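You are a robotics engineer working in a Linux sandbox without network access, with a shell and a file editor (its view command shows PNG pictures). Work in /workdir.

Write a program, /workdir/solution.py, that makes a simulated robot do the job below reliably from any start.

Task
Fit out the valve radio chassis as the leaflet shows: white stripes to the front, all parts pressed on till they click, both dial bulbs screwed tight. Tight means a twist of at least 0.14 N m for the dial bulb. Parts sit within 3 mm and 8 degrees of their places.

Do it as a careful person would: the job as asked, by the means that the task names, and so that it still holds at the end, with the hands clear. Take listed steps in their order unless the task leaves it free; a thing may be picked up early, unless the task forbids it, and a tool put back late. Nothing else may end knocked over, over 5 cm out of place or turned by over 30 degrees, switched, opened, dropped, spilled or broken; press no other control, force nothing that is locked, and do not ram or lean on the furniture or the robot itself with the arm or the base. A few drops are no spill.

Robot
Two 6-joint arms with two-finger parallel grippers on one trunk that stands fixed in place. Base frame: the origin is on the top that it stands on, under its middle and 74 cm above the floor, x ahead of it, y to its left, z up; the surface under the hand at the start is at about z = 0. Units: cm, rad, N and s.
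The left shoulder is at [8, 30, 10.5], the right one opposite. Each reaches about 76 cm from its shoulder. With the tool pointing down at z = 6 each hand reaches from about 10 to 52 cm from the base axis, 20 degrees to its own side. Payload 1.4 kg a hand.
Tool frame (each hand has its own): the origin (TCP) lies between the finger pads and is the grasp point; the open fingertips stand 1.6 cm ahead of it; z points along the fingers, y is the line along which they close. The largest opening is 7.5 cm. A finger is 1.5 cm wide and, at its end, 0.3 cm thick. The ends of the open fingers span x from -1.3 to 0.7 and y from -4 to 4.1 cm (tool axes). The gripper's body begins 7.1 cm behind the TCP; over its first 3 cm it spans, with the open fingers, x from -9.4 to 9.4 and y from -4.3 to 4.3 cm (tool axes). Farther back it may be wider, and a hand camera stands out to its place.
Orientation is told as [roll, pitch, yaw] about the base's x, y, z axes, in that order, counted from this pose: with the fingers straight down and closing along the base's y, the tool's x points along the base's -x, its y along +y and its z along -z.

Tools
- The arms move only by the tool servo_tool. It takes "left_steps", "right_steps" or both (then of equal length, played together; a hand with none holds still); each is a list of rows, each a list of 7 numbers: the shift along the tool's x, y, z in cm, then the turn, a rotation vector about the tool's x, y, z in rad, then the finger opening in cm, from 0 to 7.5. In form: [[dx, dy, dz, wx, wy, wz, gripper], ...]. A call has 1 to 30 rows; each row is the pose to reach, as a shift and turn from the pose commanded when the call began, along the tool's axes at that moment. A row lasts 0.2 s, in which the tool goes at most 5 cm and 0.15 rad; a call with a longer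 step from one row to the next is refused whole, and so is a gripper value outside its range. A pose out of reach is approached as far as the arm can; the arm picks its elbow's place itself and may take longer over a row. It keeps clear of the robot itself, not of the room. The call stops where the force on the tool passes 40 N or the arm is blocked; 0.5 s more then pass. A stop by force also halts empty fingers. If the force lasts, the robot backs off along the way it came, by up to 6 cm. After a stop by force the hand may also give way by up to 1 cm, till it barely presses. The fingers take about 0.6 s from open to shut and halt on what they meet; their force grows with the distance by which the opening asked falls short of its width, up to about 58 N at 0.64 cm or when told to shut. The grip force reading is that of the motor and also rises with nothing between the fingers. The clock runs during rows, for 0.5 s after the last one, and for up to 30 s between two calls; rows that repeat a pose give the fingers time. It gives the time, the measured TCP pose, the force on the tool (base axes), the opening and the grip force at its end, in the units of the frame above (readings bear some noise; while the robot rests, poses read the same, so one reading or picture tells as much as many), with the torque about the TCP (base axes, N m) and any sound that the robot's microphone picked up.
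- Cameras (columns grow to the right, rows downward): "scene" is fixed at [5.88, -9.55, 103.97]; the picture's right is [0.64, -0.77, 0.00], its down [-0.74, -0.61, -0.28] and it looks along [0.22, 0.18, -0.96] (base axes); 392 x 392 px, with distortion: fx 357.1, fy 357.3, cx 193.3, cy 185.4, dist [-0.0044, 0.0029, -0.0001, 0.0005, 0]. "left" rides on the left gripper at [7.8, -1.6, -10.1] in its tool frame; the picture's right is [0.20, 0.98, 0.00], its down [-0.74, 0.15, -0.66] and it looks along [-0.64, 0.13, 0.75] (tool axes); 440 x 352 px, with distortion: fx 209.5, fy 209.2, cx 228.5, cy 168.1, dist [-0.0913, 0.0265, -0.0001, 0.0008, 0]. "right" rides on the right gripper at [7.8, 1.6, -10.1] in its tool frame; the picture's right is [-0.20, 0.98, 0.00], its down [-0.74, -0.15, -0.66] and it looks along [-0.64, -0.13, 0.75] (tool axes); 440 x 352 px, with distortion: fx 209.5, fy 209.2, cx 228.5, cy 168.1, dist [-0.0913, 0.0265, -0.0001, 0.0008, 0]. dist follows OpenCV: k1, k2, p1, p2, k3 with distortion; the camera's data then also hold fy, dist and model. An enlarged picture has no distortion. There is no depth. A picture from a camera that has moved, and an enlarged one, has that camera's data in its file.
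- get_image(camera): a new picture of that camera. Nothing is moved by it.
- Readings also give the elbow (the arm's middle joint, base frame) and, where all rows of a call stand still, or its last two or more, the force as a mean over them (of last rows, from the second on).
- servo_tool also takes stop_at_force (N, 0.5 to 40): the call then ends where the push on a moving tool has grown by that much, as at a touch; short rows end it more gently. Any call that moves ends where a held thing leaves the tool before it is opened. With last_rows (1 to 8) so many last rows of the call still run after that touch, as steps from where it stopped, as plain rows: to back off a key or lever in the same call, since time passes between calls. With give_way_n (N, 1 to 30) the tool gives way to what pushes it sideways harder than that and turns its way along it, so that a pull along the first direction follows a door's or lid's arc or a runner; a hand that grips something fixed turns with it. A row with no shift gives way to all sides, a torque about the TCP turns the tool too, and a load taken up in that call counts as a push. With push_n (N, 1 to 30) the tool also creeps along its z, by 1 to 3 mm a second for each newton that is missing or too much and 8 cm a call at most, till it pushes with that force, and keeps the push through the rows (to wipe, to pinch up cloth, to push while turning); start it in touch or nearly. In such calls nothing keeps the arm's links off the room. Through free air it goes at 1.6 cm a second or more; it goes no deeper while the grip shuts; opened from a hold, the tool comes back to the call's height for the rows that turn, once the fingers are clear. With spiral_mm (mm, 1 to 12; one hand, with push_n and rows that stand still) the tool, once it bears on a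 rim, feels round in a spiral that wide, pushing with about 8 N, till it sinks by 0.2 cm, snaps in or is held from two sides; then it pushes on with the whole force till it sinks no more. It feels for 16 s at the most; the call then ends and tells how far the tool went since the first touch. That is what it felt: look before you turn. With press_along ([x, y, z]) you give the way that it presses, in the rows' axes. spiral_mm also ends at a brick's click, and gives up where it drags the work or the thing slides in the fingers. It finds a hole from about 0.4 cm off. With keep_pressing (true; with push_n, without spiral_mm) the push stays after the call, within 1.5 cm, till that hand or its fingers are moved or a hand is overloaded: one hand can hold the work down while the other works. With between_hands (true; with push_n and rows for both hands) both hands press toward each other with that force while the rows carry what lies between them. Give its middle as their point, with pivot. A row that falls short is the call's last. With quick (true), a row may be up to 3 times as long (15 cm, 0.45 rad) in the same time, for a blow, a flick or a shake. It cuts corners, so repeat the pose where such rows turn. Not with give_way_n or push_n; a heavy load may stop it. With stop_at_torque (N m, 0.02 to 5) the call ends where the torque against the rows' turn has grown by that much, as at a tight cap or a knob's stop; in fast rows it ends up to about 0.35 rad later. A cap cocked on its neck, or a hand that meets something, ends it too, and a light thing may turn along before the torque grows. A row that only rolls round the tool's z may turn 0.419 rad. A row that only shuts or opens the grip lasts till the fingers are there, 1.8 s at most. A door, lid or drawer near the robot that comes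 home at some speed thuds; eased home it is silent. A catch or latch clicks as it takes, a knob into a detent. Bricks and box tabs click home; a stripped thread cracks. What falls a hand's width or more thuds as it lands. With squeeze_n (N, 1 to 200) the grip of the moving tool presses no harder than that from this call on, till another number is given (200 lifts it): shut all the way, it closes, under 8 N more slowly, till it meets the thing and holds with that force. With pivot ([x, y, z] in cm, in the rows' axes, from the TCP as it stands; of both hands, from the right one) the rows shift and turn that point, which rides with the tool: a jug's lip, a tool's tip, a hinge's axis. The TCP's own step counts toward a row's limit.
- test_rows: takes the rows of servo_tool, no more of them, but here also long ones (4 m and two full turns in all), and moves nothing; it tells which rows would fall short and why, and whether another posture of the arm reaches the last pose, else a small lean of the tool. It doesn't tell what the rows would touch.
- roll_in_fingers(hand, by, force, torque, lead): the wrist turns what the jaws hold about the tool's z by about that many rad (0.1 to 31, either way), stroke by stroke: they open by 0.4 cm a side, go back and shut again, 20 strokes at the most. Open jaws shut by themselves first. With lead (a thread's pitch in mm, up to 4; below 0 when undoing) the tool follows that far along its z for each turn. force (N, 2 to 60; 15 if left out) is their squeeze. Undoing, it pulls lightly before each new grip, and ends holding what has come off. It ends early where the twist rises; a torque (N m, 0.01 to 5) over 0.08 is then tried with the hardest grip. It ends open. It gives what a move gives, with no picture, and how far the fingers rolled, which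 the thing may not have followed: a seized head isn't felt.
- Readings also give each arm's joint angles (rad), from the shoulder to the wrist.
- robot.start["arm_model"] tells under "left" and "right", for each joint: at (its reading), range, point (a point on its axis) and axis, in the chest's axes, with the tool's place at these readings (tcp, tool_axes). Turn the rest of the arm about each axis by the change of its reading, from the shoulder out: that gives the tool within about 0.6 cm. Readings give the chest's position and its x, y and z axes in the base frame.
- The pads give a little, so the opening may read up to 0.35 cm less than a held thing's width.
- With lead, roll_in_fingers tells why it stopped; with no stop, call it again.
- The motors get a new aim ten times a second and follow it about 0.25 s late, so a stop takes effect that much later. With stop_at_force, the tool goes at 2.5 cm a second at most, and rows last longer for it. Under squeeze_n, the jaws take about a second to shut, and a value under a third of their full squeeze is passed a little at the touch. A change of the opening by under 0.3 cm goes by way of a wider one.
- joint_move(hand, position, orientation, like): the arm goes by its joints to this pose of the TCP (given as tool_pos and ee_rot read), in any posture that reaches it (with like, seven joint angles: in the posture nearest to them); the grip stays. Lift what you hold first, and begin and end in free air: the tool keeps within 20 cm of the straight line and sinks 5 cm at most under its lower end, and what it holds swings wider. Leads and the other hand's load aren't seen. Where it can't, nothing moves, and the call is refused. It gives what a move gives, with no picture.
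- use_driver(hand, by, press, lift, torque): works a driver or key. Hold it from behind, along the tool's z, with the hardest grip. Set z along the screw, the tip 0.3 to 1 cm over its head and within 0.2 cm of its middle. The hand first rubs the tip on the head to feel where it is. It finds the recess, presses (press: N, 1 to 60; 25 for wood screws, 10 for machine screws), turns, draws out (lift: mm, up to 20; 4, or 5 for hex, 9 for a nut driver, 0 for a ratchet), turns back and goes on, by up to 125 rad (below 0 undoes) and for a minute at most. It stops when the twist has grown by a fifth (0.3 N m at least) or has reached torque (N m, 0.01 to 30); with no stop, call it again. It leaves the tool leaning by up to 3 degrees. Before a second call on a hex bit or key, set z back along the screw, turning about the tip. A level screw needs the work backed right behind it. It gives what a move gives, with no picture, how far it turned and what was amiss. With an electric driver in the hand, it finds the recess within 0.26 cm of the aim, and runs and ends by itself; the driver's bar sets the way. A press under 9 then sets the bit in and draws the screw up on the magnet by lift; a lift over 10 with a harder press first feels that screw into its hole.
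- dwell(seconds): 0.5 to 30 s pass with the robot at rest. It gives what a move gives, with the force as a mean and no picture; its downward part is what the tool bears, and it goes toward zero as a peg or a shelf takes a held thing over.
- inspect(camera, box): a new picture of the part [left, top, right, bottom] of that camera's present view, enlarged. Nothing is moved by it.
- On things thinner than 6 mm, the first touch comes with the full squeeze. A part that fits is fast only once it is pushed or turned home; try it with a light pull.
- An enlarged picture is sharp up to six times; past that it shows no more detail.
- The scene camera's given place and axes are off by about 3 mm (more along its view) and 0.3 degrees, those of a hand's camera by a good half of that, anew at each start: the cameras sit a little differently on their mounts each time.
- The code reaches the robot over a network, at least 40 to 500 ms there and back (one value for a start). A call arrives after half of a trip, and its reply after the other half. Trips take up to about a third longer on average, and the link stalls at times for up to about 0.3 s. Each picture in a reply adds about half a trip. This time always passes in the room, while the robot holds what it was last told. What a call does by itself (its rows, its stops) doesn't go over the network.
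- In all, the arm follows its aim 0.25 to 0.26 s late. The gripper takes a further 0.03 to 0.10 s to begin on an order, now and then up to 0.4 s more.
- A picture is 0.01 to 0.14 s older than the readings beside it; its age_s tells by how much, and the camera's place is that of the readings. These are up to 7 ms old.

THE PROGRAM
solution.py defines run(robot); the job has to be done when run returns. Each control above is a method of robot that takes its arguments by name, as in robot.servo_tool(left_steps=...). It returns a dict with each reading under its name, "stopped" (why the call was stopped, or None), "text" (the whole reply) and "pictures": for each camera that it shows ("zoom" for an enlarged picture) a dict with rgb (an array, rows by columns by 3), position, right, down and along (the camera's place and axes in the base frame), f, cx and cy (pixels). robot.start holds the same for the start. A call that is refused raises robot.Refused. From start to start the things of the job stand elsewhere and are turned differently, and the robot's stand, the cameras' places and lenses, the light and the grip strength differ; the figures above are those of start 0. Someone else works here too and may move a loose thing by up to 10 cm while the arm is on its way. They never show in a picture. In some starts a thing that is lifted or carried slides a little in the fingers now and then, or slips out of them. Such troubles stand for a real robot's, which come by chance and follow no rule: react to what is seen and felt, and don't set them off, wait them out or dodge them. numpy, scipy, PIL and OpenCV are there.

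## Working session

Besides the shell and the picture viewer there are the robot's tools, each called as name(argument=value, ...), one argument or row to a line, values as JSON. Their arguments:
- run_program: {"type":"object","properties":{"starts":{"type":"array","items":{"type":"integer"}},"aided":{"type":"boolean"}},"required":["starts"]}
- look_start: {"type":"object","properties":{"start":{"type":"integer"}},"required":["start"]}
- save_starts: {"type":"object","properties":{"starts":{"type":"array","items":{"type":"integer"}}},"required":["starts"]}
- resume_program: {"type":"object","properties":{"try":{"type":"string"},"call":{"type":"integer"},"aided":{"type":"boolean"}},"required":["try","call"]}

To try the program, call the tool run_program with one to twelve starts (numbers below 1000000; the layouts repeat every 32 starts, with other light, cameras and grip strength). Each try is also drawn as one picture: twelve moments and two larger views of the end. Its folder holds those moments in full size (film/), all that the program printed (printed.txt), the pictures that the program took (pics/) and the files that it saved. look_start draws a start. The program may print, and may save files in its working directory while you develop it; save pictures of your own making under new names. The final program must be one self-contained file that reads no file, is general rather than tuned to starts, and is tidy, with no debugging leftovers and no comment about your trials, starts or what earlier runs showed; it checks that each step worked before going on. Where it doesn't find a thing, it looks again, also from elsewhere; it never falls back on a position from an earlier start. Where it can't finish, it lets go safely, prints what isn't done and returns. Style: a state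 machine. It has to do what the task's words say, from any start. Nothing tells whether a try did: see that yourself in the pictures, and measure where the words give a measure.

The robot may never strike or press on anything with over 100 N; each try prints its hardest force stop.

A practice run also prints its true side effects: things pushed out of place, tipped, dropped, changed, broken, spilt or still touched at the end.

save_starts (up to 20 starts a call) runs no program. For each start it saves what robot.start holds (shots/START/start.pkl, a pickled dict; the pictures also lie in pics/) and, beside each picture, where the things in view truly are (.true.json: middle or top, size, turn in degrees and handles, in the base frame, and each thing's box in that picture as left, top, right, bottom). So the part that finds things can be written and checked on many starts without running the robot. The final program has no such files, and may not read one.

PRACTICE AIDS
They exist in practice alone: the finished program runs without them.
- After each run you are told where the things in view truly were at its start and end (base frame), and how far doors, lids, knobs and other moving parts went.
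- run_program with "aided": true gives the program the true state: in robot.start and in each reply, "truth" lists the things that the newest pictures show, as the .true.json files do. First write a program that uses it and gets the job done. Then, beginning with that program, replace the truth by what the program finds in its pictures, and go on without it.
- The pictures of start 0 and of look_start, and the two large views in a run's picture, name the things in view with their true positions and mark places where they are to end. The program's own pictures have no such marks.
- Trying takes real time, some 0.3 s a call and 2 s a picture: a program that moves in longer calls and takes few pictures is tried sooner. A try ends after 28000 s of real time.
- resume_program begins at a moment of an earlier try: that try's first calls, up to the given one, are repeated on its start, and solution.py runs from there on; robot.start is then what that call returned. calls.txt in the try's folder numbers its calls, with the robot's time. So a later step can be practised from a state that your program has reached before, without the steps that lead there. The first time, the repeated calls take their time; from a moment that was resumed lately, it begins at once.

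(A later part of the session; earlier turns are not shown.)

```bash
cd /workdir && cat src/g_plan.py src/e_paths.py
```

```text
# ---------------------------------------------------------------- how to take a part to its seat
LEANS = np.radians([0, 10, 20, 30, 40, 44, 48, 55, 70, 90, 110, 130, 138])
FINGER_PLAY, STOP_COST = 0.9, 1.5
SLACK = np.r_[np.full(TIP_BALLS, 0.12), np.full(2 * len(FINGER_BALLS) - TIP_BALLS, 0.25), np.full(len(BODY_BALLS) + 9, 0.6), 0.15]


class Grips:
    """Tool poses on a kind of part. The exact ones come first; the rough ones only serve to fetch it from where it lies."""

    def __init__(self, kind):
        ways = [(lean, height, back) for lean in np.r_[LEANS, -LEANS[1:]] for height in kind.heights for back in kind.backs]
        count, period = len(kind.widths), len(kind.widths) // kind.turns
        way, azimuth = np.divmod(np.arange(len(ways) * count), count)
        lean, height, back = np.array(ways)[way].T
        exact = pose(rot_z(azimuth * 2 * np.pi / count) @ rot_y(-lean) @ TOOL_DOWN, np.outer(height, EZ)) @ pose(p=np.outer(-back, EZ))
        rough, widths, openings, costs = self.rough(kind)
        self.exact = np.arange(len(exact))
        self.tools = np.concatenate([exact, rough])
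        self.pinches = np.r_[np.outer(height, EZ), rough[:, :3, 3]]
        self.widths = np.r_[kind.widths[azimuth], widths]
        self.openings = np.r_[kind.widths[azimuth] + FINGER_PLAY, openings]
        self.costs = np.r_[0.3 * (back - kind.backs[0]), costs]
        # Grips that the part's symmetry makes alike share a key.
        self.keys = np.r_[way * period + azimuth % period, len(ways) * period + np.arange(len(rough))]

    @staticmethod
    def rough(kind, count=9000):
        rng = np.random.default_rng(0)
        centres, across, widths = (np.array(column)[np.arange(count) % len(column)] for column in zip(*kind.pinches))
        across = across * rng.choice([-1, 1], (count, 1))
        tilt, skew, cant, side = rng.uniform(-1, 1, (4, count)) * [[1.0], [0.45], [0.4], [0.3]]
        cant[(across[:, 2] != 0) | (kind.turns == 2)] *= 0.37
        back, play = rng.uniform(0.3, 1.35, count), rng.uniform(0.5, np.minimum(7.4 - widths, 2.0))
        upright = np.stack([np.cross(across, EX), across, np.tile(EX, (count, 1))], -1)
        R = upright @ rot(np.outer(cant, EX)) @ rot_z(skew) @ rot_y(tilt)
        tools = pose(R, centres) @ pose(p=np.c_[np.zeros(count), side, -back])
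        own = Room(placed(kind.bulk, pose(p=20 * EZ)))
        gaps = own.clearance(moved_balls(shifted(tools, 20 * EZ), fingers_at(widths + play))).min(-1)
        costs = 0.6 + 1.5 * np.abs(skew) + 0.4 * back + np.exp(-np.maximum(gaps, 0) / 0.2) + 2 * (widths > 5)
        return (column[gaps > 0.12] for column in (tools, widths, widths + play, costs))


grips_on = lru_cache(None)(Grips)


class Holds:
    """All the ways in which the hands can hold a part at some places with some of its grips, each with its cost."""

    def __init__(self, kind, places, among, rise, rooms, push=0.0):
        grips = grips_on(kind)
        ups = places[:, 2, :3].astype(np.float32)
        sideways, upward = (ups @ grips.tools[among, :3, axis].T.astype(np.float32) for axis in (1, 2))
        level = (np.abs(sideways) < 0.2) | (among >= len(grips.exact))
        free_below = (places[:, 2, 3:] > SOCKET_TOP) | (len(places) == 1)
        pairs = np.argwhere(level & (upward < np.where(free_below, -0.05, -0.55)))
        found = [np.zeros((0, 10))]
        for number, (arm, room) in enumerate(rooms.items()):
            for chunk in np.array_split(pairs, 1 + len(pairs) // 3000):
                place, grip = chunk[:, 0], among[chunk[:, 1]]
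                tools = places[place] @ grips.tools[grip]
                near = inverse(arm.side, tools)[1] > -0.2
                place, grip, tools = place[near], grip[near], tools[near]
                q, margin = arm.solve(tools)
                margin = np.minimum(margin, arm.solve(shifted(tools, rise * EZ))[1])
                place, grip, tools, q, margin = (column[margin > 0.025] for column in (place, grip, tools, q, margin))
                gaps = arm.clearance(room, q, grips.openings[grip], T=shifted(tools, -0.015 * push * EZ)) - SLACK
                if push:
                    gaps[:, -1] = np.minimum(gaps[:, -1], arm.guard(q + arm.give(q, places[place, :3, 3], push)))
                gap = gaps.min(-1)
                cost = (grips.costs[grip] + 0.9 * np.arccos(np.minimum(-tools[:, 2, 2], 1)) + 2 * np.abs(tools[:, 2, 1])
                        + 0.3 * np.abs(q[:, 4]) + 0.08 * np.abs(q[:, 5]) + np.exp(-margin / 0.08) + np.exp(-np.maximum(gap, -1) / 0.25)
                        + 4 * np.exp(-np.maximum(gaps[:, -1], -1) / 0.6) + arm.shyness(q)
                        + (3 if push else 0.5) * np.exp((0.5 - np.maximum(q[:, 2], 0.4)) / 0.15))
                found.append(np.c_[place, grip, np.full(len(q), number), cost, q][gap > -0.25])
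        found = np.vstack(found)
        self.place, self.grip, self.arm = found[:, :3].T.astype(int)
        self.places, self.cost, self.q = places, found[:, 3], found[:, 4:]
        self.key, self.key_count = 2 * grips.keys[self.grip] + self.arm, 2 * grips.keys.max() + 2

    def least_by_key(self, costs):
        least = np.full(self.key_count, np.inf)
        np.minimum.at(least, self.key, costs)
        return least

    def least_by_place(self, costs):
        least = np.full(len(self.places), np.inf)
        np.minimum.at(least, self.place, costs)
        return least


def free_spots(part, bench, count=14):
    """Open places on the mat, handy for both arms if may be."""
    cells = bench.cells(2.5)
    size = max(part.kind.radius, (part.kind.top + part.kind.tail) / 2) + 1.5
    inside = (apply(inv(bench.chassis), cells)[:, 1] < 34 - size) & (cells[:, 0] > size - 2) & (np.linalg.norm(cells, axis=1) > 14)
    cells = cells[inside & (bench.level(cells) == 0)] * (1, 1, 0)
    around = cells[:, None] + np.vstack([share * size * circle(12) for share in (0, 0.5, 1)]) + 1.2 * EZ
    cells = cells[Room(bench.bulk(part)).clearance(np.dstack([around, np.zeros(around.shape[:2])])).min(1) > 0.9]
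    reach = np.array([np.linalg.norm(cells - base, axis=1) for base in ARM_BASE.values()])
    costs, spots = np.abs(reach - 34).min(0) + 0.3 * np.clip(reach.max(0) - 45, 0, 15), []
    while len(spots) < count and np.isfinite(costs.min(initial=np.inf)):
        spots.append(cells[np.argmin(costs)])
        costs[np.linalg.norm(cells - spots[-1], axis=1) < 5.5] = np.inf
    return np.array(spots).reshape(-1, 3)


def resting_places(part, bench, lying):
    """Poses in which the part can be put down, and for each the plank in whose holes it then sits, if any."""
    kind, spots, room = part.kind, free_spots(part, bench)[:, None], Room(bench.bulk(part))
    turns = pose(rot_z(np.arange(6) * np.pi / 3))[:6 if kind.turns == 1 else 1]
    places = list(shifted(kind.rests(True) @ turns, spots).reshape(-1, 4, 4)) if kind.stands else []
    if lying:
        places += list(shifted(kind.rests(False), spots).reshape(-1, 4, 4))
    if kind in BLOCKS or lying and len(spots) < 6:
        # A part that lies high can be taken from low down, and so be stood up with less lean.
        size = (kind.top + kind.tail) / 2 + 0.9
        around = np.c_[np.vstack([share * size * circle(12) + EZ for share in (0.5, 1)]), np.zeros(24)]
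        tops = [apply(thing.T, grid(-12, 12, 0, 0, 6, BOARD_TOP)) for thing in bench.furniture if thing.kind.top]
        for spot in np.vstack(tops + [apply(bench.chassis, (7.4, -13.0, TRANSFORMER_TOP))] * (kind in BLOCKS)):
            if room.clearance(np.r_[spot + 4 * EZ, 3.5]) > 0 and room.clearance(around + np.r_[spot, 0]).min() > 0.5:
                places += list(shifted(kind.rests(False), spot))
    planks = [None] * len(places)
    for plank in (thing for thing in bench.furniture if thing.kind is kind.holes[0]):
        for T in plank.T @ pose(p=[(x, y, BOARD_TOP) for x, y in kind.holes[1]]):
            if room.clearance(moved_balls(shifted(T, 0.4 * EZ), np.c_[kind.radius * circle(8) + EZ, np.zeros(8)])).min() > 0.3:
                places, planks = places + list(T @ turns), planks + [plank] * len(turns)
    return np.array(places).reshape(-1, 4, 4), planks


class Plan:
    """Ways to take a part to its seat, at once or by putting it down between grips; with no seat, out of the way."""

    def __init__(self, part, seat, bench, rooms):
        self.part, self.seat, self.bench, self.rooms, self.arms = part, seat, bench, rooms, list(rooms)
        kind = part.kind
        self.grips = grips_on(kind)
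        among = self.grips.exact if part.upright() else np.arange(len(self.grips.tools))
        self.starts = Holds(kind, part.T[None], among, kind.lift, rooms)
        self.seats = Holds(kind, np.reshape([] if seat is None else seat, (-1, 4, 4)), self.grips.exact, kind.rise + 0.4, rooms, 0.7 * kind.push)
        self.stops, self.planks, self.stop_costs = None, [], None
        self.direct = bool(kind.stripe is None or part.stripe_seen)
        self.finishing = self.seats.least_by_key(self.seats.cost)
        self.costs = self.starts.cost + (self.finishing[self.starts.key] if self.direct else np.inf)
        if len(self.costs) and self.costs.min() > 3.5:
            self.costs = np.minimum(self.costs, self.starts.cost + self.weigh_stops()[self.starts.key])
        self.cost = self.costs.min(initial=np.inf)

    def weigh_stops(self):
        """For each way of holding: the least cost of going on by way of a stop."""
        kind, (places, self.planks) = self.part.kind, resting_places(self.part, self.bench, not self.part.upright())
        among = np.union1d(self.grips.exact, self.starts.grip[np.argsort(self.starts.cost)[:30]])
        stops = self.stops = Holds(kind, places, among, kind.lift, self.rooms)
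        direct = (places[stops.place, 2, 2] > 0.7) | (kind.stripe is None)
        stopping = np.full(stops.key_count, np.inf)
        for _ in range(3):
            onward = np.minimum(np.where(direct, self.finishing[stops.key], np.inf), stopping[stops.key])
            value = stops.least_by_place(stops.cost + onward) if self.seat is not None else self.nuisance(places)
            self.stop_costs = stops.cost + STOP_COST + value[stops.place]
            stopping = stops.least_by_key(self.stop_costs)
        return stopping

    def nuisance(self, places):
        """How much the part would still be in the way at these places."""
        return 20 * np.exp(-np.linalg.norm(places[:, :2, 3] - self.part.T[:2, 3], axis=1) / 4) + 2 * (places[:, 2, 2] < 0.7)

    def picks(self):
        """The best ways to take hold of the part, unlike one another: arm and number of the grip."""
        starts, costs = self.starts, self.costs.copy()
        for _ in range(min(np.isfinite(costs).sum(), 30)):
            k = np.argmin(costs)
            if costs[k] > self.cost + 3:
                return
            yield self.arms[starts.arm[k]], starts.grip[k]
            costs += 0.7 * kinship(starts.q, starts.q[k], 0.3) * (starts.arm == starts.arm[k])
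            costs[k] = np.inf

    def goals(self, arm, grip):
        """The best poses to take the part to in this grip; each with whether it is the seat, and with its plank."""
        key, offers = 2 * self.grips.keys[grip] + self.arms.index(arm), []
        for holds in [self.seats] * self.direct + [self.stops] * (self.stops is not None):
            seated = holds is self.seats
            costs = holds.cost if seated else self.stop_costs
            for k in np.flatnonzero((holds.key == key) & np.isfinite(costs)):
                T = holds.places[holds.place[k]] @ self.grips.tools[holds.grip[k]] @ inv(self.grips.tools[grip])
                shyness = arm.shyness(arm.solve(T @ self.grips.tools[grip])[0]) if arm.troubles else 0
                offers.append((costs[k] + shyness, T, seated, None if seated else self.planks[holds.place[k]]))
        return [offer[1:] for offer in sorted(offers, key=lambda offer: offer[0])[:12]]

    def refuges(self, arm, grip):
        """Poses in which the part can be put down in this grip, whatever may come next; told as goals are."""
        kind = self.part.kind
        places, planks = resting_places(self.part, self.bench, LIES[0] in USUAL[kind][2])
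        holds = Holds(kind, places, np.array([grip]), kind.lift, {arm: self.rooms[arm]})
        for k in holds.place[np.argsort(holds.cost)[:6]]:
            yield places[k], False, planks[k]


# ---------------------------------------------------------------- ways through the room
TRAVEL_GAP, TRAVEL_HEIGHT = 1.5, 6.0
# Shoulder, elbow and wrist pitch of postures in which an arm swings over the bench.
RAISED = [(-0.3, 1.7, 0.9), (-0.5, 1.5, 1.2), (0.1, 1.2, 0.9), (-0.65, 1.85, 1.4)]


def ladder(arm, q, pivot):
    """Joint angles that raise a point of the hand step by step, the hand leaning out as little as its wrist and body allow."""
    T = arm.hand(q)
    point = apply(T, pivot)
    out = np.array([np.cos(q[0]), np.sin(q[0]), 0])
    leans, shifts = (g.ravel() for g in np.meshgrid(np.arange(0, 1.3, 0.03), [0, 1.5, 4, 8, -1.5, -4, -8]))
    leaning = pose(rot(np.outer(leans, np.cross(out, EZ))), point + np.outer(shifts, out)) @ shifted(T, -point)
    rungs, guard = [q], max(arm.guard(q), 0.3)
    for height in np.arange(1.0, 25.0, 1.5):
        options, margins = arm.solve(shifted(leaning, height * EZ))
        good = np.flatnonzero((margins > 0.02) & (np.abs(options - rungs[-1]).max(1) < 0.6))
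        if not len(good):
            break
        tight = np.maximum(min(guard + 0.15 * height - 0.3, 1.6) - arm.guard(options[good]), 0)
        rungs.append(options[good[np.argmin((leans + 0.15 * np.abs(shifts))[good] + tight)]])
    return np.array(rungs)


def way_out(arm, room, q, opening):
    """The rungs that raise the hand from around a thing till it is clear, open or shut; and the least room on the way."""
    rungs = ladder(arm, q, np.zeros(3))
    narrow, shut, wide = (arm.clearance(room, rungs, width).min(-1) for width in (opening, 0.0, 7.5))
    clear = np.minimum(np.minimum(shut, wide), 1.2)
    best = np.argmax(clear - 0.05 * np.arange(len(clear)))
    count = max(best + 1, 3)
    return rungs[:count], min(narrow[1:count].min(initial=9), clear[best] - 0.45)


def misses(nodes, q):
    """By how much the straight links between postures miss one more."""
    spans, towards = (nodes - nodes[:, None]) * JOINT_COSTS, ((q - nodes) * JOINT_COSTS)[:, None]
    share = np.clip((towards * spans).sum(-1) / ((spans * spans).sum(-1) + 1e-9), 0, 1)
    return np.linalg.norm(towards - share[..., None] * spans, axis=-1)


def route(arm, room, goal, opening, load=NO_LOAD):
    """A clear path of joint angles from where the arm is to a goal, with a speed for each point; None if there is none."""
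    def gaps(path):
        return arm.clearance(room, path, opening, load).min(-1)

    def lowest(path):
        balls = arm.balls(path, opening, load)
        return (balls[..., 2] - balls[..., 3]).min(-1)

    def climb(q):
        """Small steps up and away from things, where the straight way up is blocked."""
        steps = [q]
        for _ in range(24):
            options = np.clip(steps[-1] + rng.normal(0, 0.025, (50, 6)) / JOINT_COSTS, JOINT_LOW + 0.03, JOINT_HIGH - 0.03)
            worth = np.minimum(gaps(options), 2.5) + 0.25 * lowest(options) - 2 * np.linalg.norm(options[:, 1:4] - RAISED[-1], axis=1)
            steps.append(options[np.argmax(worth)])
        return np.array(steps)

    held = moved_balls(arm.hand(), load)
    pivot = load[np.argmin(held[:, 2]), :3] if len(load) else np.zeros(3)
    up, down = ladder(arm, arm.joints, pivot), ladder(arm, goal, pivot)
    rng, chains, refusals = np.random.default_rng(0), [(0, up), (len(up), down)], 0
    for extra in (0, 60, 200):
        if extra:
            chains += [(0, climb(arm.joints)), (len(up), climb(goal))]
        shares = np.repeat(np.linspace(0, 1, 5), len(RAISED))[:, None] * np.ones(6)
        vias = arm.joints + np.vstack([shares, rng.uniform(-0.1, 1.1, (extra, 6))]) * (goal - arm.joints)
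        vias[:, 1:4] = np.resize(RAISED, (len(vias), 3))
        vias[len(shares):] = np.clip(vias[len(shares):] + rng.normal(0, 0.35, (extra, 6)), JOINT_LOW + 0.1, JOINT_HIGH - 0.1)
        nodes = np.vstack([chain for _, chain in chains] + [vias])
        room_at, height = gaps(nodes), lowest(nodes)
        lengths = np.linalg.norm((nodes[:, None] - nodes) * JOINT_COSTS, axis=2)
        tools = forward(arm.side, nodes)[:, :3, 3]
        short = (np.linalg.norm(tools[:, None] - tools, axis=2) < 6) & (lengths < 0.3)
        wanted = TRAVEL_GAP if extra < 200 else 0.5
        free = (room_at >= wanted) & (height >= TRAVEL_HEIGHT)
        needs = np.where(short, np.minimum(np.minimum.outer(room_at, room_at) - 0.1, wanted), wanted)
        usable = np.outer(free, free) | (short & (needs > 0))
        for (root, chain), end in zip(chains, np.cumsum([len(chain) for _, chain in chains])):
            k = np.r_[root, end - len(chain) + 1:end]
            needs[k[:-1], k[1:]] = needs[k[1:], k[:-1]] = min(room_at[root] - 0.15, 0.15)
            usable[k[:-1], k[1:]] = usable[k[1:], k[:-1]] = True
        lengths = np.where(usable, lengths + 0.01 + 0.3 * lengths * np.exp(-np.minimum.outer(room_at, room_at)), 0)
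        checked = set()
        for _ in range(120):
            cost, previous = dijkstra(lengths, indices=len(up), return_predecessors=True)
            if np.isinf(cost[0]):
                break
            way = [0]
            while way[-1] != len(up):
                way.append(previous[way[-1]])
            for a, b in zip(way, way[1:]):
                if (a, b) not in checked:
                    between = dense(nodes[[a, b]])
                    along = gaps(between)
                    if along.min() < needs[a, b] or (not short[a, b] and free[a] and lowest(between).min() < TRAVEL_HEIGHT - 1):
                        # The links that pass close to a posture deep in something needn't be tried.
                        passing = misses(nodes, between[np.argmin(along)]) < 0.04 * (wanted - along.min())
                        lengths[passing & ~short] = lengths[a, b] = lengths[b, a] = 0
                        break
                    checked.add((a, b))
            else:
                path = dense(nodes[way])[1:]
                barred = arm.barred_on(path) if len(path) > 1 else None
                if barred is None:
                    return path, np.clip(gaps(path) / 2.5, 0.25, 1.0)
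                refusals += 1
                if refusals > 20 or (barred == goal).all():
                    return None
                lengths[misses(nodes, barred) < 0.3 * min(np.linalg.norm((nodes[[0, len(up)]] - barred) * JOINT_COSTS, axis=1).min(), 0.6) + 1e-6] = 0
    return None
```

```bash
cd /workdir && cat exp/dbg.py && cat lg && wc -l runs/029_start46/out.txt && python exp/sum.py 029 46
```

```text
# ---- development logging
import pickle,time,sys
np.set_printoptions(precision=2,suppress=True,linewidth=190)
OUT=open('out.txt','w',buffering=1); LOGF=open('log.pk','wb'); NOW=dict(clock=0,n=0,state='',view=None,truth=None,call=0)
def say(*a): print(*a,file=OUT)
def dump(**d): pickle.dump(d,LOGF); LOGF.flush()
def deg(d): return np.asarray(d)*[1,1,1,57.3,57.3,57.3]
def snapshot(f):
    b=f.bench
    return dict(chassis=b.chassis,furniture=[(FURNITURE.index(t.kind),t.T) for t in b.furniture],parts=[(t.kind.name,t.T,t.fitted) for t in b.parts],
                arms=[dict(errors=a.errors,doubt=a.doubt,joints=a.joints,gain=a.gain,width=a.width) for a in f.arms])
def flush_view():
    if NOW['view']:
        v,d=NOW['view']; NOW['view']=None
        dump(name=d.pop('state'),png=cv2.imencode('.png',v.rgb)[1],camera=v.camera,focal=v.focal,centre=v.centre,dist=v.dist,blockers=v.blockers.bodies,gain=v.gain,**d)
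class Spy:
    def __init__(s,robot): s.robot=robot; s.start=robot.start; s.Refused=robot.Refused
    def __getattr__(s,name):
        def call(**kw):
            flush_view(); r=getattr(s.robot,name)(**kw); NOW['call']+=1; NOW['clock']=r.get('clock',NOW['clock'])
            if name in('get_image','inspect'): NOW['truth']=r.get('truth')
            extra=[l for l in r['text'].split('\n') if l and not l.startswith(('clock','left_','right_','chest','pictur','left joints','right joints','truth'))] if name not in('get_image','inspect','test_rows') else 0
            if 'left_joint angles' in r: dump(name='call',call=NOW['call'],what=name,state=NOW['state'],kw=kw,r={k:v for k,v in r.items() if k not in('pictures','truth','text')})
            extra=extra and [l for l in extra if 'joints allow' not in l and 'stops so far' not in l]
            if extra: say('      !',NOW['clock'],extra)
            return r
        return call
_look=Arm.look
def look(s,*a,**k):
    v=_look(s,*a,**k); NOW['n']+=1; NOW['view']=(v,dict(state=NOW['state'],n=NOW['n'],side=s.side,joints=s.joints,truth=NOW['truth'],fits=[])); return v
Arm.look=look
_learn=Arm.learn
def learn(s,fit,T,*a):
    say('      learn %.2f n%d s%.1f'%(fit.score,fit.count,fit.surprise),deg(difference(fit.T,T))); return _learn(s,fit,T,*a)
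Arm.learn=learn
_route=route
def route(arm,room,goal,*a):
    r=_route(arm,room,goal,*a)
    if r is None: say('      no route',arm.side,arm.joints,goal); dump(name='noroute',side=arm.side,joints=arm.joints,goal=goal,args=a,errors=arm.errors,room=room.__dict__)
    return r
_sc=Fitter.sight_chassis
def sc(s,*a,**k):
    r=_sc(s,*a,**k)
    if not r: say('      chassis not seen, view',NOW['n'])
    return r
Fitter.sight_chassis=sc
def tilt(T): return np.degrees([np.arctan2(T[1,0],T[0,0]),np.arccos(np.clip(T[2,2],-1,1))])
def wrap(cls,name,after):
    f=getattr(cls,name)
    def g(s,*a,**k):
        r=f(s,*a,**k); after(s,r,*a,**k); return r
    setattr(cls,name,g)
def off(s):
    d=deg(difference(s.arm.hand()@s.hold,s.target())); return 'off %s F %s w %.2f'%(d,s.arm.force,s.arm.width)
wrap(Fitter,'lower',lambda s,r,*a,**k: say('    lower',np.array(a),off(s)) if len(a)>1 else 0)
wrap(Fitter,'align',lambda s,r,*a: say('    align',np.array(a),off(s)))
wrap(Fitter,'stir',lambda s,r,*a: say('    stir',np.array(a),off(s)))
wrap(Fitter,'sight_load',lambda s,r,v: (say('    load',deg(difference(s.hold,s.first_hold))),NOW['view'] and NOW['view'][1]['fits'].append((s.part.kind.name,s.arm.hand()@s.hold))))
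wrap(Fitter,'sight_thing',lambda s,r,t,*a: (say('    thing',t.kind.name,r,t.T[:3,3],tilt(t.T)),NOW['view'] and NOW['view'][1]['fits'].append((t.kind.name,t.T))))
wrap(Fitter,'sight_chassis',lambda s,r,*a: NOW['view'] and NOW['view'][1]['fits'].append(('chassis',s.bench.chassis)))
wrap(Fitter,'follow_chassis',lambda s,r: say('    follow chassis',r,s.bench.chassis[:3,3]))
wrap(Fitter,'sits',lambda s,r,v,w: (say('    sits',r),NOW['view'] and NOW['view'][1]['fits'].append((s.part.kind.name,s.part.T))))
wrap(Fitter,'plan_for',lambda s,r,part,seat: say('    plan',part.kind.name,'cost %.2f'%r.cost,'stops' if r.stops else 'direct',len(r.starts.cost),len(r.seats.cost)))
wrap(Fitter,'approach',lambda s,r: say('    pick',s.arm.side,s.grip_number,'of',len(s.course.grips.exact),'z',(s.part.T@s.course.grips.tools[s.grip_number])[:3,2]))
wrap(Fitter,'carry',lambda s,r: say('    goal',s.seated,s.plank and s.plank.kind.name,s.target()[:3,3],tilt(s.target()),'q',s.arm.joints))
wrap(Fitter,'come_down',lambda s,r,q,o: say('    down',deg(difference(s.arm.hand(),s.arm.hand(q))),s.arm.force))
wrap(Fitter,'press',lambda s,r: say('    pressed',s.arm.snapped,off(s)))
wrap(Fitter,'check',lambda s,r: s.task.done or say('    FAILED',s.task.kind.name))
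wrap(Fitter,'survey',lambda s,r: [say('    found',t.kind.name,t.T[:3,3],tilt(t.T)) for t in s.bench.things()])
wrap(Arm,'grip',lambda s,r,*a: say('    grip',a,s.width))
wrap(Arm,'glide',lambda s,r,path,speed,push=0,*a,**k: say('    twist %.2f'%s.twist,'z %.2f'%s.hand()[2,3]) if NOW['state']=='screw' and push else 0)
_fit_shape=fit_shape
def fit_shape(shape,*a,**k):
    r=_fit_shape(shape,*a,**k); who=sys._getframe(1).f_code.co_name
    if who in('sight_load','sits'): say('      %s %.2f n%d s%.1f'%(who,r.score,r.count,r.surprise),deg(difference(r.T,a[0])))
    return r
_search_shape=search_shape
def search_shape(shape,*a,**k):
    r=_search_shape(shape,*a,**k); who=sys._getframe(1).f_code.co_name
    if who!='sight_chassis' or r.score<.33 or r.surprise>2.3: say('      search %s %.2f n%d s%.1f'%(who,r.score,r.count,r.surprise),'view',NOW['n'])
    return r
_stripe_turn=stripe_turn
def stripe_turn(*a):
    r=_stripe_turn(*a); say('    stripe',r,'view',NOW['n']); return r
def spy_state(name):
    f=getattr(Fitter,name)
    def g(s):
        NOW['state']=name; task=getattr(s,'task',None)
        say('%s %s t%.0f call %d view %d cpu %.0f'%(name.upper(),task.kind.name if task else '',NOW['clock'],NOW['call'],NOW['n'],time.process_time()))
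        if name in('choose','finish','search'): flush_view(); dump(name='snap',state=name,call=NOW['call'],**snapshot(s))
        try: return f(s)
        except Exception as e: say('   ##',repr(e)); raise
    setattr(Fitter,name,g)
for st in State:
    if hasattr(Fitter,st.name.lower()): spy_state(st.name.lower())
def run(robot):
    f=Fitter(Spy(robot)); import os; n=int(os.getcwd().split('start')[-1])
    if n in ONLY: f.tasks=[t for t in f.tasks if any(w in t.kind.name for w in ONLY[n].split())]
    try: f.run()
    except Exception:
        import traceback; say('CRASH',traceback.format_exc()); print('CRASH')
    finally: flush_view()
MOST_MISHAPS=10; ONLY={}
wrap(Arm,'allowed',lambda s,r,q: say('    allowed',r,'%.1f'%guard_gap(s.side,q),q) if guard_gap(s.side,q)<=1 else 0)
wrap(Fitter,'release',lambda s,r: say('    DONE',s.task.kind.name) if s.task.done else 0)
wrap(Fitter,'screw',lambda s,r: say('    DONE',s.task.kind.name) if s.task.done else 0)
wrap(Fitter,'grip',lambda s,r: say('    lifted F',s.arm.force))
wrap(Fitter,'search',lambda s,r: say('    missing',[k.name for k in set(KIT) if s.bench.missing(k)]))
_pins_side=pins_side
def pins_side(*a):
    r=_pins_side(*a); say('    pins',r,'view',NOW['n']); return r
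_shift=Bench.shift
def shift(s,thing,T,but=None):
    if thing.kind in(BOARD,RACK) and np.linalg.norm(difference(T,thing.T)*[1,1,1,15,15,15])>.9: say('    plank moved',thing.kind.name,deg(difference(T,thing.T)))
    _shift(s,thing,T,but)
Bench.shift=shift
#!/usr/bin/env python3
"""lg RUN START t0 t1 [exclude-regex]"""
import sys,re
run,n,t0,t1=sys.argv[1],sys.argv[2],int(sys.argv[3]),int(sys.argv[4]); ex=sys.argv[5] if len(sys.argv)>5 else 'stops so far|learn|twist|found|sight_chassis|chassis not|sight_load'
t=0
for l in open(f'/workdir/runs/{run}_start{n}/out.txt'):
    m=re.match(r'([A-Z_]+) (.*?) ?t(\d+) call (\d+) view (\d+) cpu (\d+)',l)
    if m: t=int(m.group(3)); l='%s t%s c%s v%s'%(m.group(1),m.group(3),m.group(4),m.group(5))+(' '+m.group(2) if m.group(1)=='INSPECT' else '')
    if t0<=t<=t1 and not re.search(ex,l) and not l.startswith(('CHOOSE','PLAN')): print(re.sub(r' +',' ',re.sub(r'\[ ','[',l.rstrip())).replace('search ','')[:190])
1498 runs/029_start46/out.txt
46: t2227 cpu183 done 17/19 71~ 45~ 43 40 40 59 43 61 50 52 52 60 47 46
    ok  orange block @694 82s: iagd iagnp
    ok  cream block @783 248s: iagd iagd ia? ia? iagd ia? iagnd iagnp
    ok  capacitor @1038 87s: iagd iagnp
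    BAD capacitor @1132 203s: ia{no way to take hold of }R ia{no way to take hold of }R ia{no way to take hold of }R ia{no way to take hold of }R ia{no way to take hold of }R iSM S
    BAD yellow coil @1402 354s: iag{hand met something on its way down}R{stopped in row 12 left hand: force}R ia? iag{stopped in row 1 left hand: force }R{stopped in row 1 left hand: force }R ia? iS ia? iS iS iagn{ cant be brought over its place}Rn{ cant be brought over its place}Rd iag{hand
```

```bash
cd /workdir && cat src/f_bench.py
```

```text
# ---------------------------------------------------------------- what is known of the bench
TRUNK = [post_at(0, 0, 5.2, 0, 8), post_at(0, 0, 3.5, 0, 90), block_at((-70, -3, 0), (0, 3, 90))]
ARM_PLATES = [block_at(base - (4.0, 10.0, 0), base + (4.0, 10.0, 0.4)) for base in ARM_BASE.values()]
# As seen from the chassis: the room's corner, and what lies on either side of the kit.
WALLS = [block_at((42, -120, 0), (60, 120, 120)), block_at((-100, -130, 0), (60, -92, 120))]
OTHER_WORK = [block_at((-16, -110, 0), (20, -51, 6)), block_at((-25, 38, 0), (42, 90, 10))]
ROBOT_SOLIDS = Solids([hull_planes(np.vstack([r * circle(8) + (x, y, z) for z in (0, top)]))
                       for x, y, r, top in ((0, 0, 5.2, 8), (0, 0, 2.5, 90), (6, 30, 4.5, 14), (6, -30, 4.5, 14))])


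class Thing:
    def __init__(self, kind, T):
        self.kind, self.T, self.misses, self.snags = kind, T, 0, 0
        self.fitted = self.handled = self.stripe_seen = False

    def middle(self):
        return apply(self.T, self.kind.middle)

    def upright(self):
        return self.T[2, 2] > 0.8

    def ends(self):
        return apply(self.T, [(0, 0, -self.kind.tail), (0, 0, self.kind.top)])


class Bench:
    def __init__(self):
        self.chassis, self.furniture, self.parts, self.surveyed = None, [], [], False
        self.mistakes, self.dropped = [], set()

    def things(self, skip=None):
        return [thing for thing in self.furniture + self.parts if thing is not skip]

    def bulk(self, skip=None):
        bulk = TRUNK + ARM_PLATES + [piece for thing in self.things(skip) for piece in placed(thing.kind.bulk, thing.T)]
        if not self.surveyed:
            bulk.append(block_at((-40, -120, -20), (90, 120, 13)))
        if self.chassis is None:
            return bulk + [block_at((50, -120, 0), (90, 120, 30)), block_at((-70, -120, 0), (90, -50, 120))]
        if not self.furniture:
            bulk += [piece for kind in FURNITURE for piece in placed(kind.bulk, self.chassis @ kind.usual)]
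        return bulk + placed(CHASSIS_BULK + WALLS + OTHER_WORK, self.chassis)

    def solids(self, skip=None, chassis=True):
        solids = ROBOT_SOLIDS + CHASSIS.solids.at(self.chassis) if chassis and self.chassis is not None else ROBOT_SOLIDS
        return Solids(solids.bodies + [body for thing in self.things(skip) for body in thing.kind.shape.solids.at(thing.T).bodies])

    def level(self, points, rim=0.0):
        """The height of the ground at these points, with the tops taken so much wider than they are."""
        heights = np.zeros(len(points))
        for T, (length, width, z) in [(self.chassis, (10.4, 16.4, DECK))] + [(f.T, f.kind.top) for f in self.furniture if f.kind.top]:
            heights[(np.abs(apply(inv(T), points)[:, :2]) < (length + rim, width + rim)).all(1)] = z
        return heights

    def within(self, points):
        """Whether points lie on the part of the mat where the kit is laid out."""
        x, y = apply(inv(self.chassis), points)[:, :2].T
        return (points[:, 0] > -9) & (x < 41) & (y > -53) & (y < 37)

    def cells(self, step):
        """Points all over the open bench."""
        cells = apply(self.chassis, grid(-40, 40, -51, 38, step, 1.0))
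        cells[:, 2] += self.level(cells)
        taken = Room(TRUNK + [post_at(*base[:2], 6.0, 0, 14) for base in ARM_BASE.values()]
                     + [piece for f in FURNITURE[:2] for piece in placed([block_at((0, -21, 0), (30, 21, 9))], self.chassis @ f.usual)])
        return cells[self.within(cells) & (taken.clearance(np.c_[cells, np.zeros(len(cells))]) > 0)]

    def free_for(self, kind, poses):
        """Whether such a part could be at these poses: nothing else is there, nor was it looked for there in vain."""
        bulk = TRUNK + placed(CHASSIS_BULK, self.chassis) + [piece for other in self.things() for piece in placed(other.kind.bulk, other.T)]
        bulk += [post_at(x, y, 1.5, 0, 20) for other, (x, y, _) in self.mistakes if other is kind]
        return Room(bulk).clearance(moved_balls(poses, np.array([(0, 0, kind.top / 2, 0.0)])))[:, 0] > 0.3

    def plank_under(self, kind, T):
        """The plank in whose holes a part sits at this pose, if it does."""
        sits = T[2, 2] > 0.8 and abs(T[2, 3] - BOARD_TOP) < 0.6
        return next((thing for thing in self.furniture if sits and thing.kind is kind.holes[0]), None)

    def shift(self, thing, T, but=None):
        """Takes a thing to be at a new pose, and with a plank the loose parts on it."""
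        for part in self.parts if thing.kind in (BOARD, RACK) else []:
            if part is not but and not part.fitted and (np.abs(apply(inv(thing.T), part.middle())[:2]) < thing.kind.top[:2]).all():
                part.T = T @ inv(thing.T) @ part.T
        thing.T = T

    def missing(self, kind):
        return KIT.count(kind) - sum(part.kind is kind for part in self.parts)


# ---------------------------------------------------------------- finding things in pictures
def seek_chassis(view):
    """The best match for the chassis anywhere before the robot."""
    places = grid(12, 44, -44, 60, 8)
    places = places[view.shows(places + DECK * EZ)]
    if not len(places):
        return Fit(np.eye(4))
    scale = view.focal[0] / np.linalg.norm(places - view.camera[:3, 3], axis=1).mean()
    guesses = [pose(rot_z(yaw), place) for place in places for yaw in (-0.15, -0.05, 0.05, 0.15)]
    fit = search_shape(CHASSIS, guesses, view, spread((9, 9, 0.3), (0.01, 0.01, 0.2)), np.clip(5 * scale, 15, 35), level=DECK, tries=6)
    fit.T = pose(rot_z(np.arctan2(fit.T[1, 0], fit.T[0, 0])), fit.T[:3, 3] * (1, 1, 0))
    return fit


def seek_furniture(kind, views, bench):
    """Where a piece of furniture stands: first by its colours, then by its edges."""
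    T, rng, blockers = bench.chassis @ kind.usual, np.random.default_rng(0), bench.solids()
    seen = [view.spot_matches(kind.shape.spots, T[None], blockers)[1].sum() for view in views]
    views = [views[k] for k in np.argsort(seen)[::-1][:8]]
    spots = kind.shape.spots
    swapped = np.c_[spots[:, :6], spots[0, 6:] + MAT - spots[:, 6:]]
    for size in (4.0, 3.0, 2.0, 1.0, 0.5):
        steps = np.vstack([np.zeros(3), size * rng.normal(size=(250, 3))])
        poses = T @ pose(rot_z(0.02 * steps[:, 2]), steps * (1, 1, 0))
        matches, weights = np.concatenate([view.spot_matches(spots, poses, Solids()) for view in views], -1)
        matches -= np.hstack([view.spot_matches(swapped, poses)[0] for view in views])
        T = poses[np.argmax((matches * weights).sum(1) / (weights.sum(1) + 10))]
    return fit_shape(kind.shape, T, views, spread((0.7, 0.7, 0.01), (0.001, 0.001, 0.02)), (8, 5, 3, 2), blockers, count=200).T


def white_balance(views, bench):
    """The gains at which one camera shows the mat in its usual colour."""
    cells, blockers = bench.cells(2), bench.solids()
    cells = cells[bench.level(cells) == 0] * (1, 1, 0)
    colours = np.vstack([sample(view.rgb, view.project(cells)[0][None])[0][view.shows(cells, 4, blockers)] for view in views])
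    return MAT / np.median(colours, 0) if len(colours) > 30 else np.ones(3)


def hunches(kind, view, bench, blockers, rests):
    """Poses at which a picture has the colours of such a part: for each of a few places, the likeliest ways to lie."""
    pixels = 2.0 * np.argwhere(view.paint(kind.colour)[::2, ::2] > 0.45)[:, ::-1]
    poses, ways = [np.zeros((0, 4, 4))], [np.zeros(0)]
    for way, (level, upright) in enumerate(rests if len(pixels) else []):
        rest = kind.rests(upright)
        height = level + apply(rest[0], kind.middle)[2]
        points = np.unique(np.rint(view.on_level(pixels, height) / 0.5), axis=0) * 0.5 * (1, 1, 0) + height * EZ
        points = points[bench.within(points)]
        points = points[(bench.level(points, 0.5) == min(level, DECK)) | (bench.level(points, -0.5) == min(level, DECK))]
        points = points[::len(points) // 1500 + 1]
        points = points[view.shows(points, 4, blockers)]
        points = points[::len(points) * len(rest) // 5000 + 1] * (1, 1, 0) + level * EZ
        poses.append(shifted(rest, points[:, None]).reshape(-1, 4, 4))
        ways.append(np.tile(100 * way + np.arange(len(rest)) // 4, len(points)))
    poses, ways, chosen = np.concatenate(poses), np.concatenate(ways), []
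    if len(poses):
        scores = colour_share(kind, poses, [view])
        centres = apply(poses, kind.middle)[:, 0]
        for _ in range(KIT.count(kind) + 2):
            near = np.flatnonzero((np.linalg.norm(centres - centres[np.argmax(scores)], axis=1) < 3.0) & (scores > 0.2))
            order = near[np.argsort(-scores[near])]
            chosen += list(poses[order[np.sort(np.unique(ways[order], return_index=True)[1])[:6]]])
            scores[near] = 0
    return chosen


def colour_share(kind, poses, views, blockers=None):
    """For each pose: how far the pictures have the part's colours there, and others round about."""
    total, seen = 0.0, 1.0
    size = np.hypot(kind.radius, max(kind.middle[2], kind.top - kind.middle[2])) + 0.5
    for view in views:
        matches, weights = view.spot_matches(kind.shape.spots, poses, blockers)
        centres, depth = view.project(apply(poses, kind.middle)[:, 0])
        ring = centres[:, None] + (size * view.focal[0] / np.maximum(depth, 1))[:, None, None] * circle(12)[:, :2]
        halo = sample(view.paint(kind.colour), ring).mean(1, keepdims=True)
        total, seen = total + ((matches - 0.7 * halo) * weights).sum(1), seen + weights.sum(1)
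    return total / seen


def resting(T, shift, tilt=0.02):
    """The covariance of a part that rests on something, known to so many centimetres."""
    turn = 0.3 * shift if abs(T[2, 2]) < 0.9 else 0.6 * shift
    return spread((shift, shift, 0.1 + 3 * tilt), (tilt, tilt, turn))


def appraise(kind, fit, view, blockers, least=0.0):
    """Makes a fit's score count the part's colours too; tells what share of it is in sight."""
    matches, weights = view.spot_matches(kind.shape.spots, fit.T[None], blockers)
    facing = view.facing(kind.shape.spots, fit.T[None])
    fit.score *= np.clip(1.3 * (matches * weights).sum() / (weights.sum() + 0.3), least, 1.0)
    return weights.sum() / (facing[facing > 0.2].sum() + 1e-6)


def confirm(kind, T, views, blockers):
    """Fits a part to the pictures that show it best, and scores how far they bear it out."""
    middle = apply(T, kind.middle)
    views = [view for view in views if view.shows(middle[None], 12, blockers)[0]]
    views = sorted(views, key=lambda view: np.linalg.norm(view.camera[:3, 3] - middle) ** 2 / (view.camera[2, 3] - middle[2]))
    steps, weights, scores = [np.zeros(6)], [0.3], [1e-3]
    for view in views[:3]:
        fit = fit_shape(kind.shape, T, [view], resting(T, 0.5, 0.02 if T[2, 2] > 0.9 else 0.06), (5, 3, 2), blockers, count=150)
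        weights.append(appraise(kind, fit, view, blockers) ** 2)
        steps.append(difference(fit.T, T))
        scores.append(fit.score)
        if sum(weights) > 1.4 and max(scores) < 0.05:
            break
    return Fit(nudged(T, np.average(steps, 0, np.multiply(weights, np.square(scores)))), score=np.average(scores, 0, weights))


def candidates(kind, views, bench, anywhere):
    """Fits of a kind of part to the pictures, where such parts are usually laid out or anywhere."""
    blockers, (plank, places, rests) = bench.solids(), USUAL[kind]
    if anywhere:
        levels = (0.0, BOARD_TOP, DECK, SOCKET_TOP) if kind in bench.dropped else (0.0, BOARD_TOP)
        stands = kind.stands or (kind in BLOCKS and kind in bench.dropped)
        rests = [(level, upright) for level in levels for upright in (True, False)[not stands or level == SOCKET_TOP:]]
        rests += [(TRANSFORMER_TOP, False)] * (kind in BLOCKS)
    guesses = [thing.T @ pose(p=(x, y, BOARD_TOP)) for thing in bench.furniture if thing.kind is plank for x, y in places]
    guesses = np.array(guesses + [T for view in views for T in hunches(kind, view, bench, blockers, rests)]).reshape(-1, 4, 4)
    if not len(guesses):
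        return []
    shares, middles = colour_share(kind, guesses, views, blockers), apply(guesses, kind.middle)[:, 0]
    shares[:len(places)] += 0.1 if rests else 1.0
    shares[~bench.free_for(kind, guesses)] = -1
    found, wanted = [], bench.missing(kind)
    while shares.max() > 0.05 and len(found) < wanted + 4 and sum(fit.score > 0.3 for fit in found) < wanted:
        near = np.flatnonzero(np.linalg.norm(middles - middles[np.argmax(shares)], axis=1) < 3.0)
        tried = []
        for T in guesses[near[np.argsort(-shares[near])]]:
            if len(tried) < 4 and all(abs(T[2, 3] - U[2, 3]) > 0.3 or T[:3, 2] @ U[:3, 2] < 0.8 for U in tried):
                tried.append(T)
        found.append(max((confirm(kind, T, views, blockers) for T in tried), key=lambda fit: fit.score))
        found[-1].score += 0 if rests else 0.15
        shares[near] = -1
    return found


def seek_parts(views, bench, anywhere=False):
    """Adds to the bench the missing parts that the pictures show: first the plain cases, then those that are left."""
    for least in (0.33, 0.2) if anywhere else (0.33, 0.14):
        found = [(kind, fit) for kind in filter(bench.missing, KINDS) for fit in candidates(kind, views, bench, anywhere)]
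        for kind, fit in sorted(found, key=lambda pair: -pair[1].score):
            if fit.score > least and bench.missing(kind) and bench.free_for(kind, fit.T[None])[0]:
                bench.parts.append(Thing(kind, fit.T))


def levelled(kind, T):
    """The same pose of a lying part, turned about its axis as its symmetry allows till its x points down."""
    if T[2, 2] > 0.8:
        return T
    turn = np.arctan2(-T[2, 1], -T[2, 0])
    return T @ pose(rot_z(np.pi * np.rint(turn / np.pi) if kind.turns == 2 else turn))


def locate(part, view, bench, doubt):
    """Finds a part in a close picture: as it is thought to rest or, failing that, in any other way about there."""
    kind, T, blockers, room = part.kind, part.T, bench.solids(part), Room(bench.bulk(part))
    reach = min(1.6 * view.focal[0] / np.linalg.norm(part.middle() - view.camera[:3, 3]), 90)

    def best(groups, tilt):
        fits = [search_shape(kind.shape, group, view, doubt + resting(group[0], 0.8, tilt), reach, blockers, count=300) for group in groups]
        for fit in fits:
            appraise(kind, fit, view, blockers, 0.7 * (fit.score > 0.43 and (part.handled or kind not in LOOKALIKES)))
            if fit.T[2, 2] < 0.8 and room.clearance(np.r_[apply(fit.T, kind.top / 2 * EZ), kind.lying[2, 3]]) < -0.45:
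                fit.score *= 0.6
        return max(fits, key=Fit.merit)

    turned = shifted(np.roll(TURNS, 6, 0) @ shifted(T, -part.middle()), part.middle())
    same = [[T]] if part.upright() else np.split(turned, 2)
    fit = best(same, 0.02)
    if fit.score < 0.3:
        balls = moved_balls(T, kind.balls)
        ground = max(bench.level(part.middle()[None])[0], (balls[:, 2] - balls[:, 3]).min())
        stances = (False, True)[:1 + (kind in bench.dropped)] if kind in BLOCKS else (not part.upright(),)
        ways = [kind.rests(upright) for upright in stances]
        others = [group for way in ways for group in np.array_split(way, max(len(way) // 12, 1))]
        other = best(same + [shifted(group, part.middle() * (1, 1, 0) + ground * EZ) for group in others], 0.2)
        fit = other if other.merit() > 1.2 * fit.merit() else fit
    return fit


def pins_side(T, view, blockers):
    """Where a picture shows a block's pins: 1 if where they are thought to be, -1 if at its other end, 0 if it doesn't tell."""
    if abs(unit(view.camera[:3, 3] - T[:3, 3]) @ T[:3, 2]) > 0.85:
        return 0
    here, there = (fit_shape(BLOCK_PINS, U, [view], spread(0.07, 0.02), (5, 3, 2), blockers, count=100).score for U in (T, T @ BLOCK_FLIP))
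    return int(here > max(2 * there, 0.12)) - int(there > max(2 * here, 0.25))


def stripe_turn(part, view, blockers):
    """By how much the stripe of a standing part is turned from where it is thought to be; None if it doesn't show."""
    turns = np.arange(120) * np.pi / 60
    poses, spots = part.T @ pose(rot_z(turns)), part.kind.stripe
    points = apply(poses, spots[:, :3])
    seen = view.shows(points.reshape(-1, 3), 4, blockers).reshape(len(turns), -1) & (view.facing(spots, poses) > 0.2)
    white = (sample(view.rgb, view.project(points)[0]) * view.gain).min(-1)
    steps = white - np.maximum(np.roll(white, 7, 0), np.roll(white, -7, 0))
    votes = np.where(seen.sum(1) >= 2, np.where(seen, steps, np.inf).min(1), 0)
    votes = sum(np.roll(votes, k) for k in (-1, 0, 1)) / 3
    return turns[np.argmax(votes)] if votes.max() > 30 else None
```

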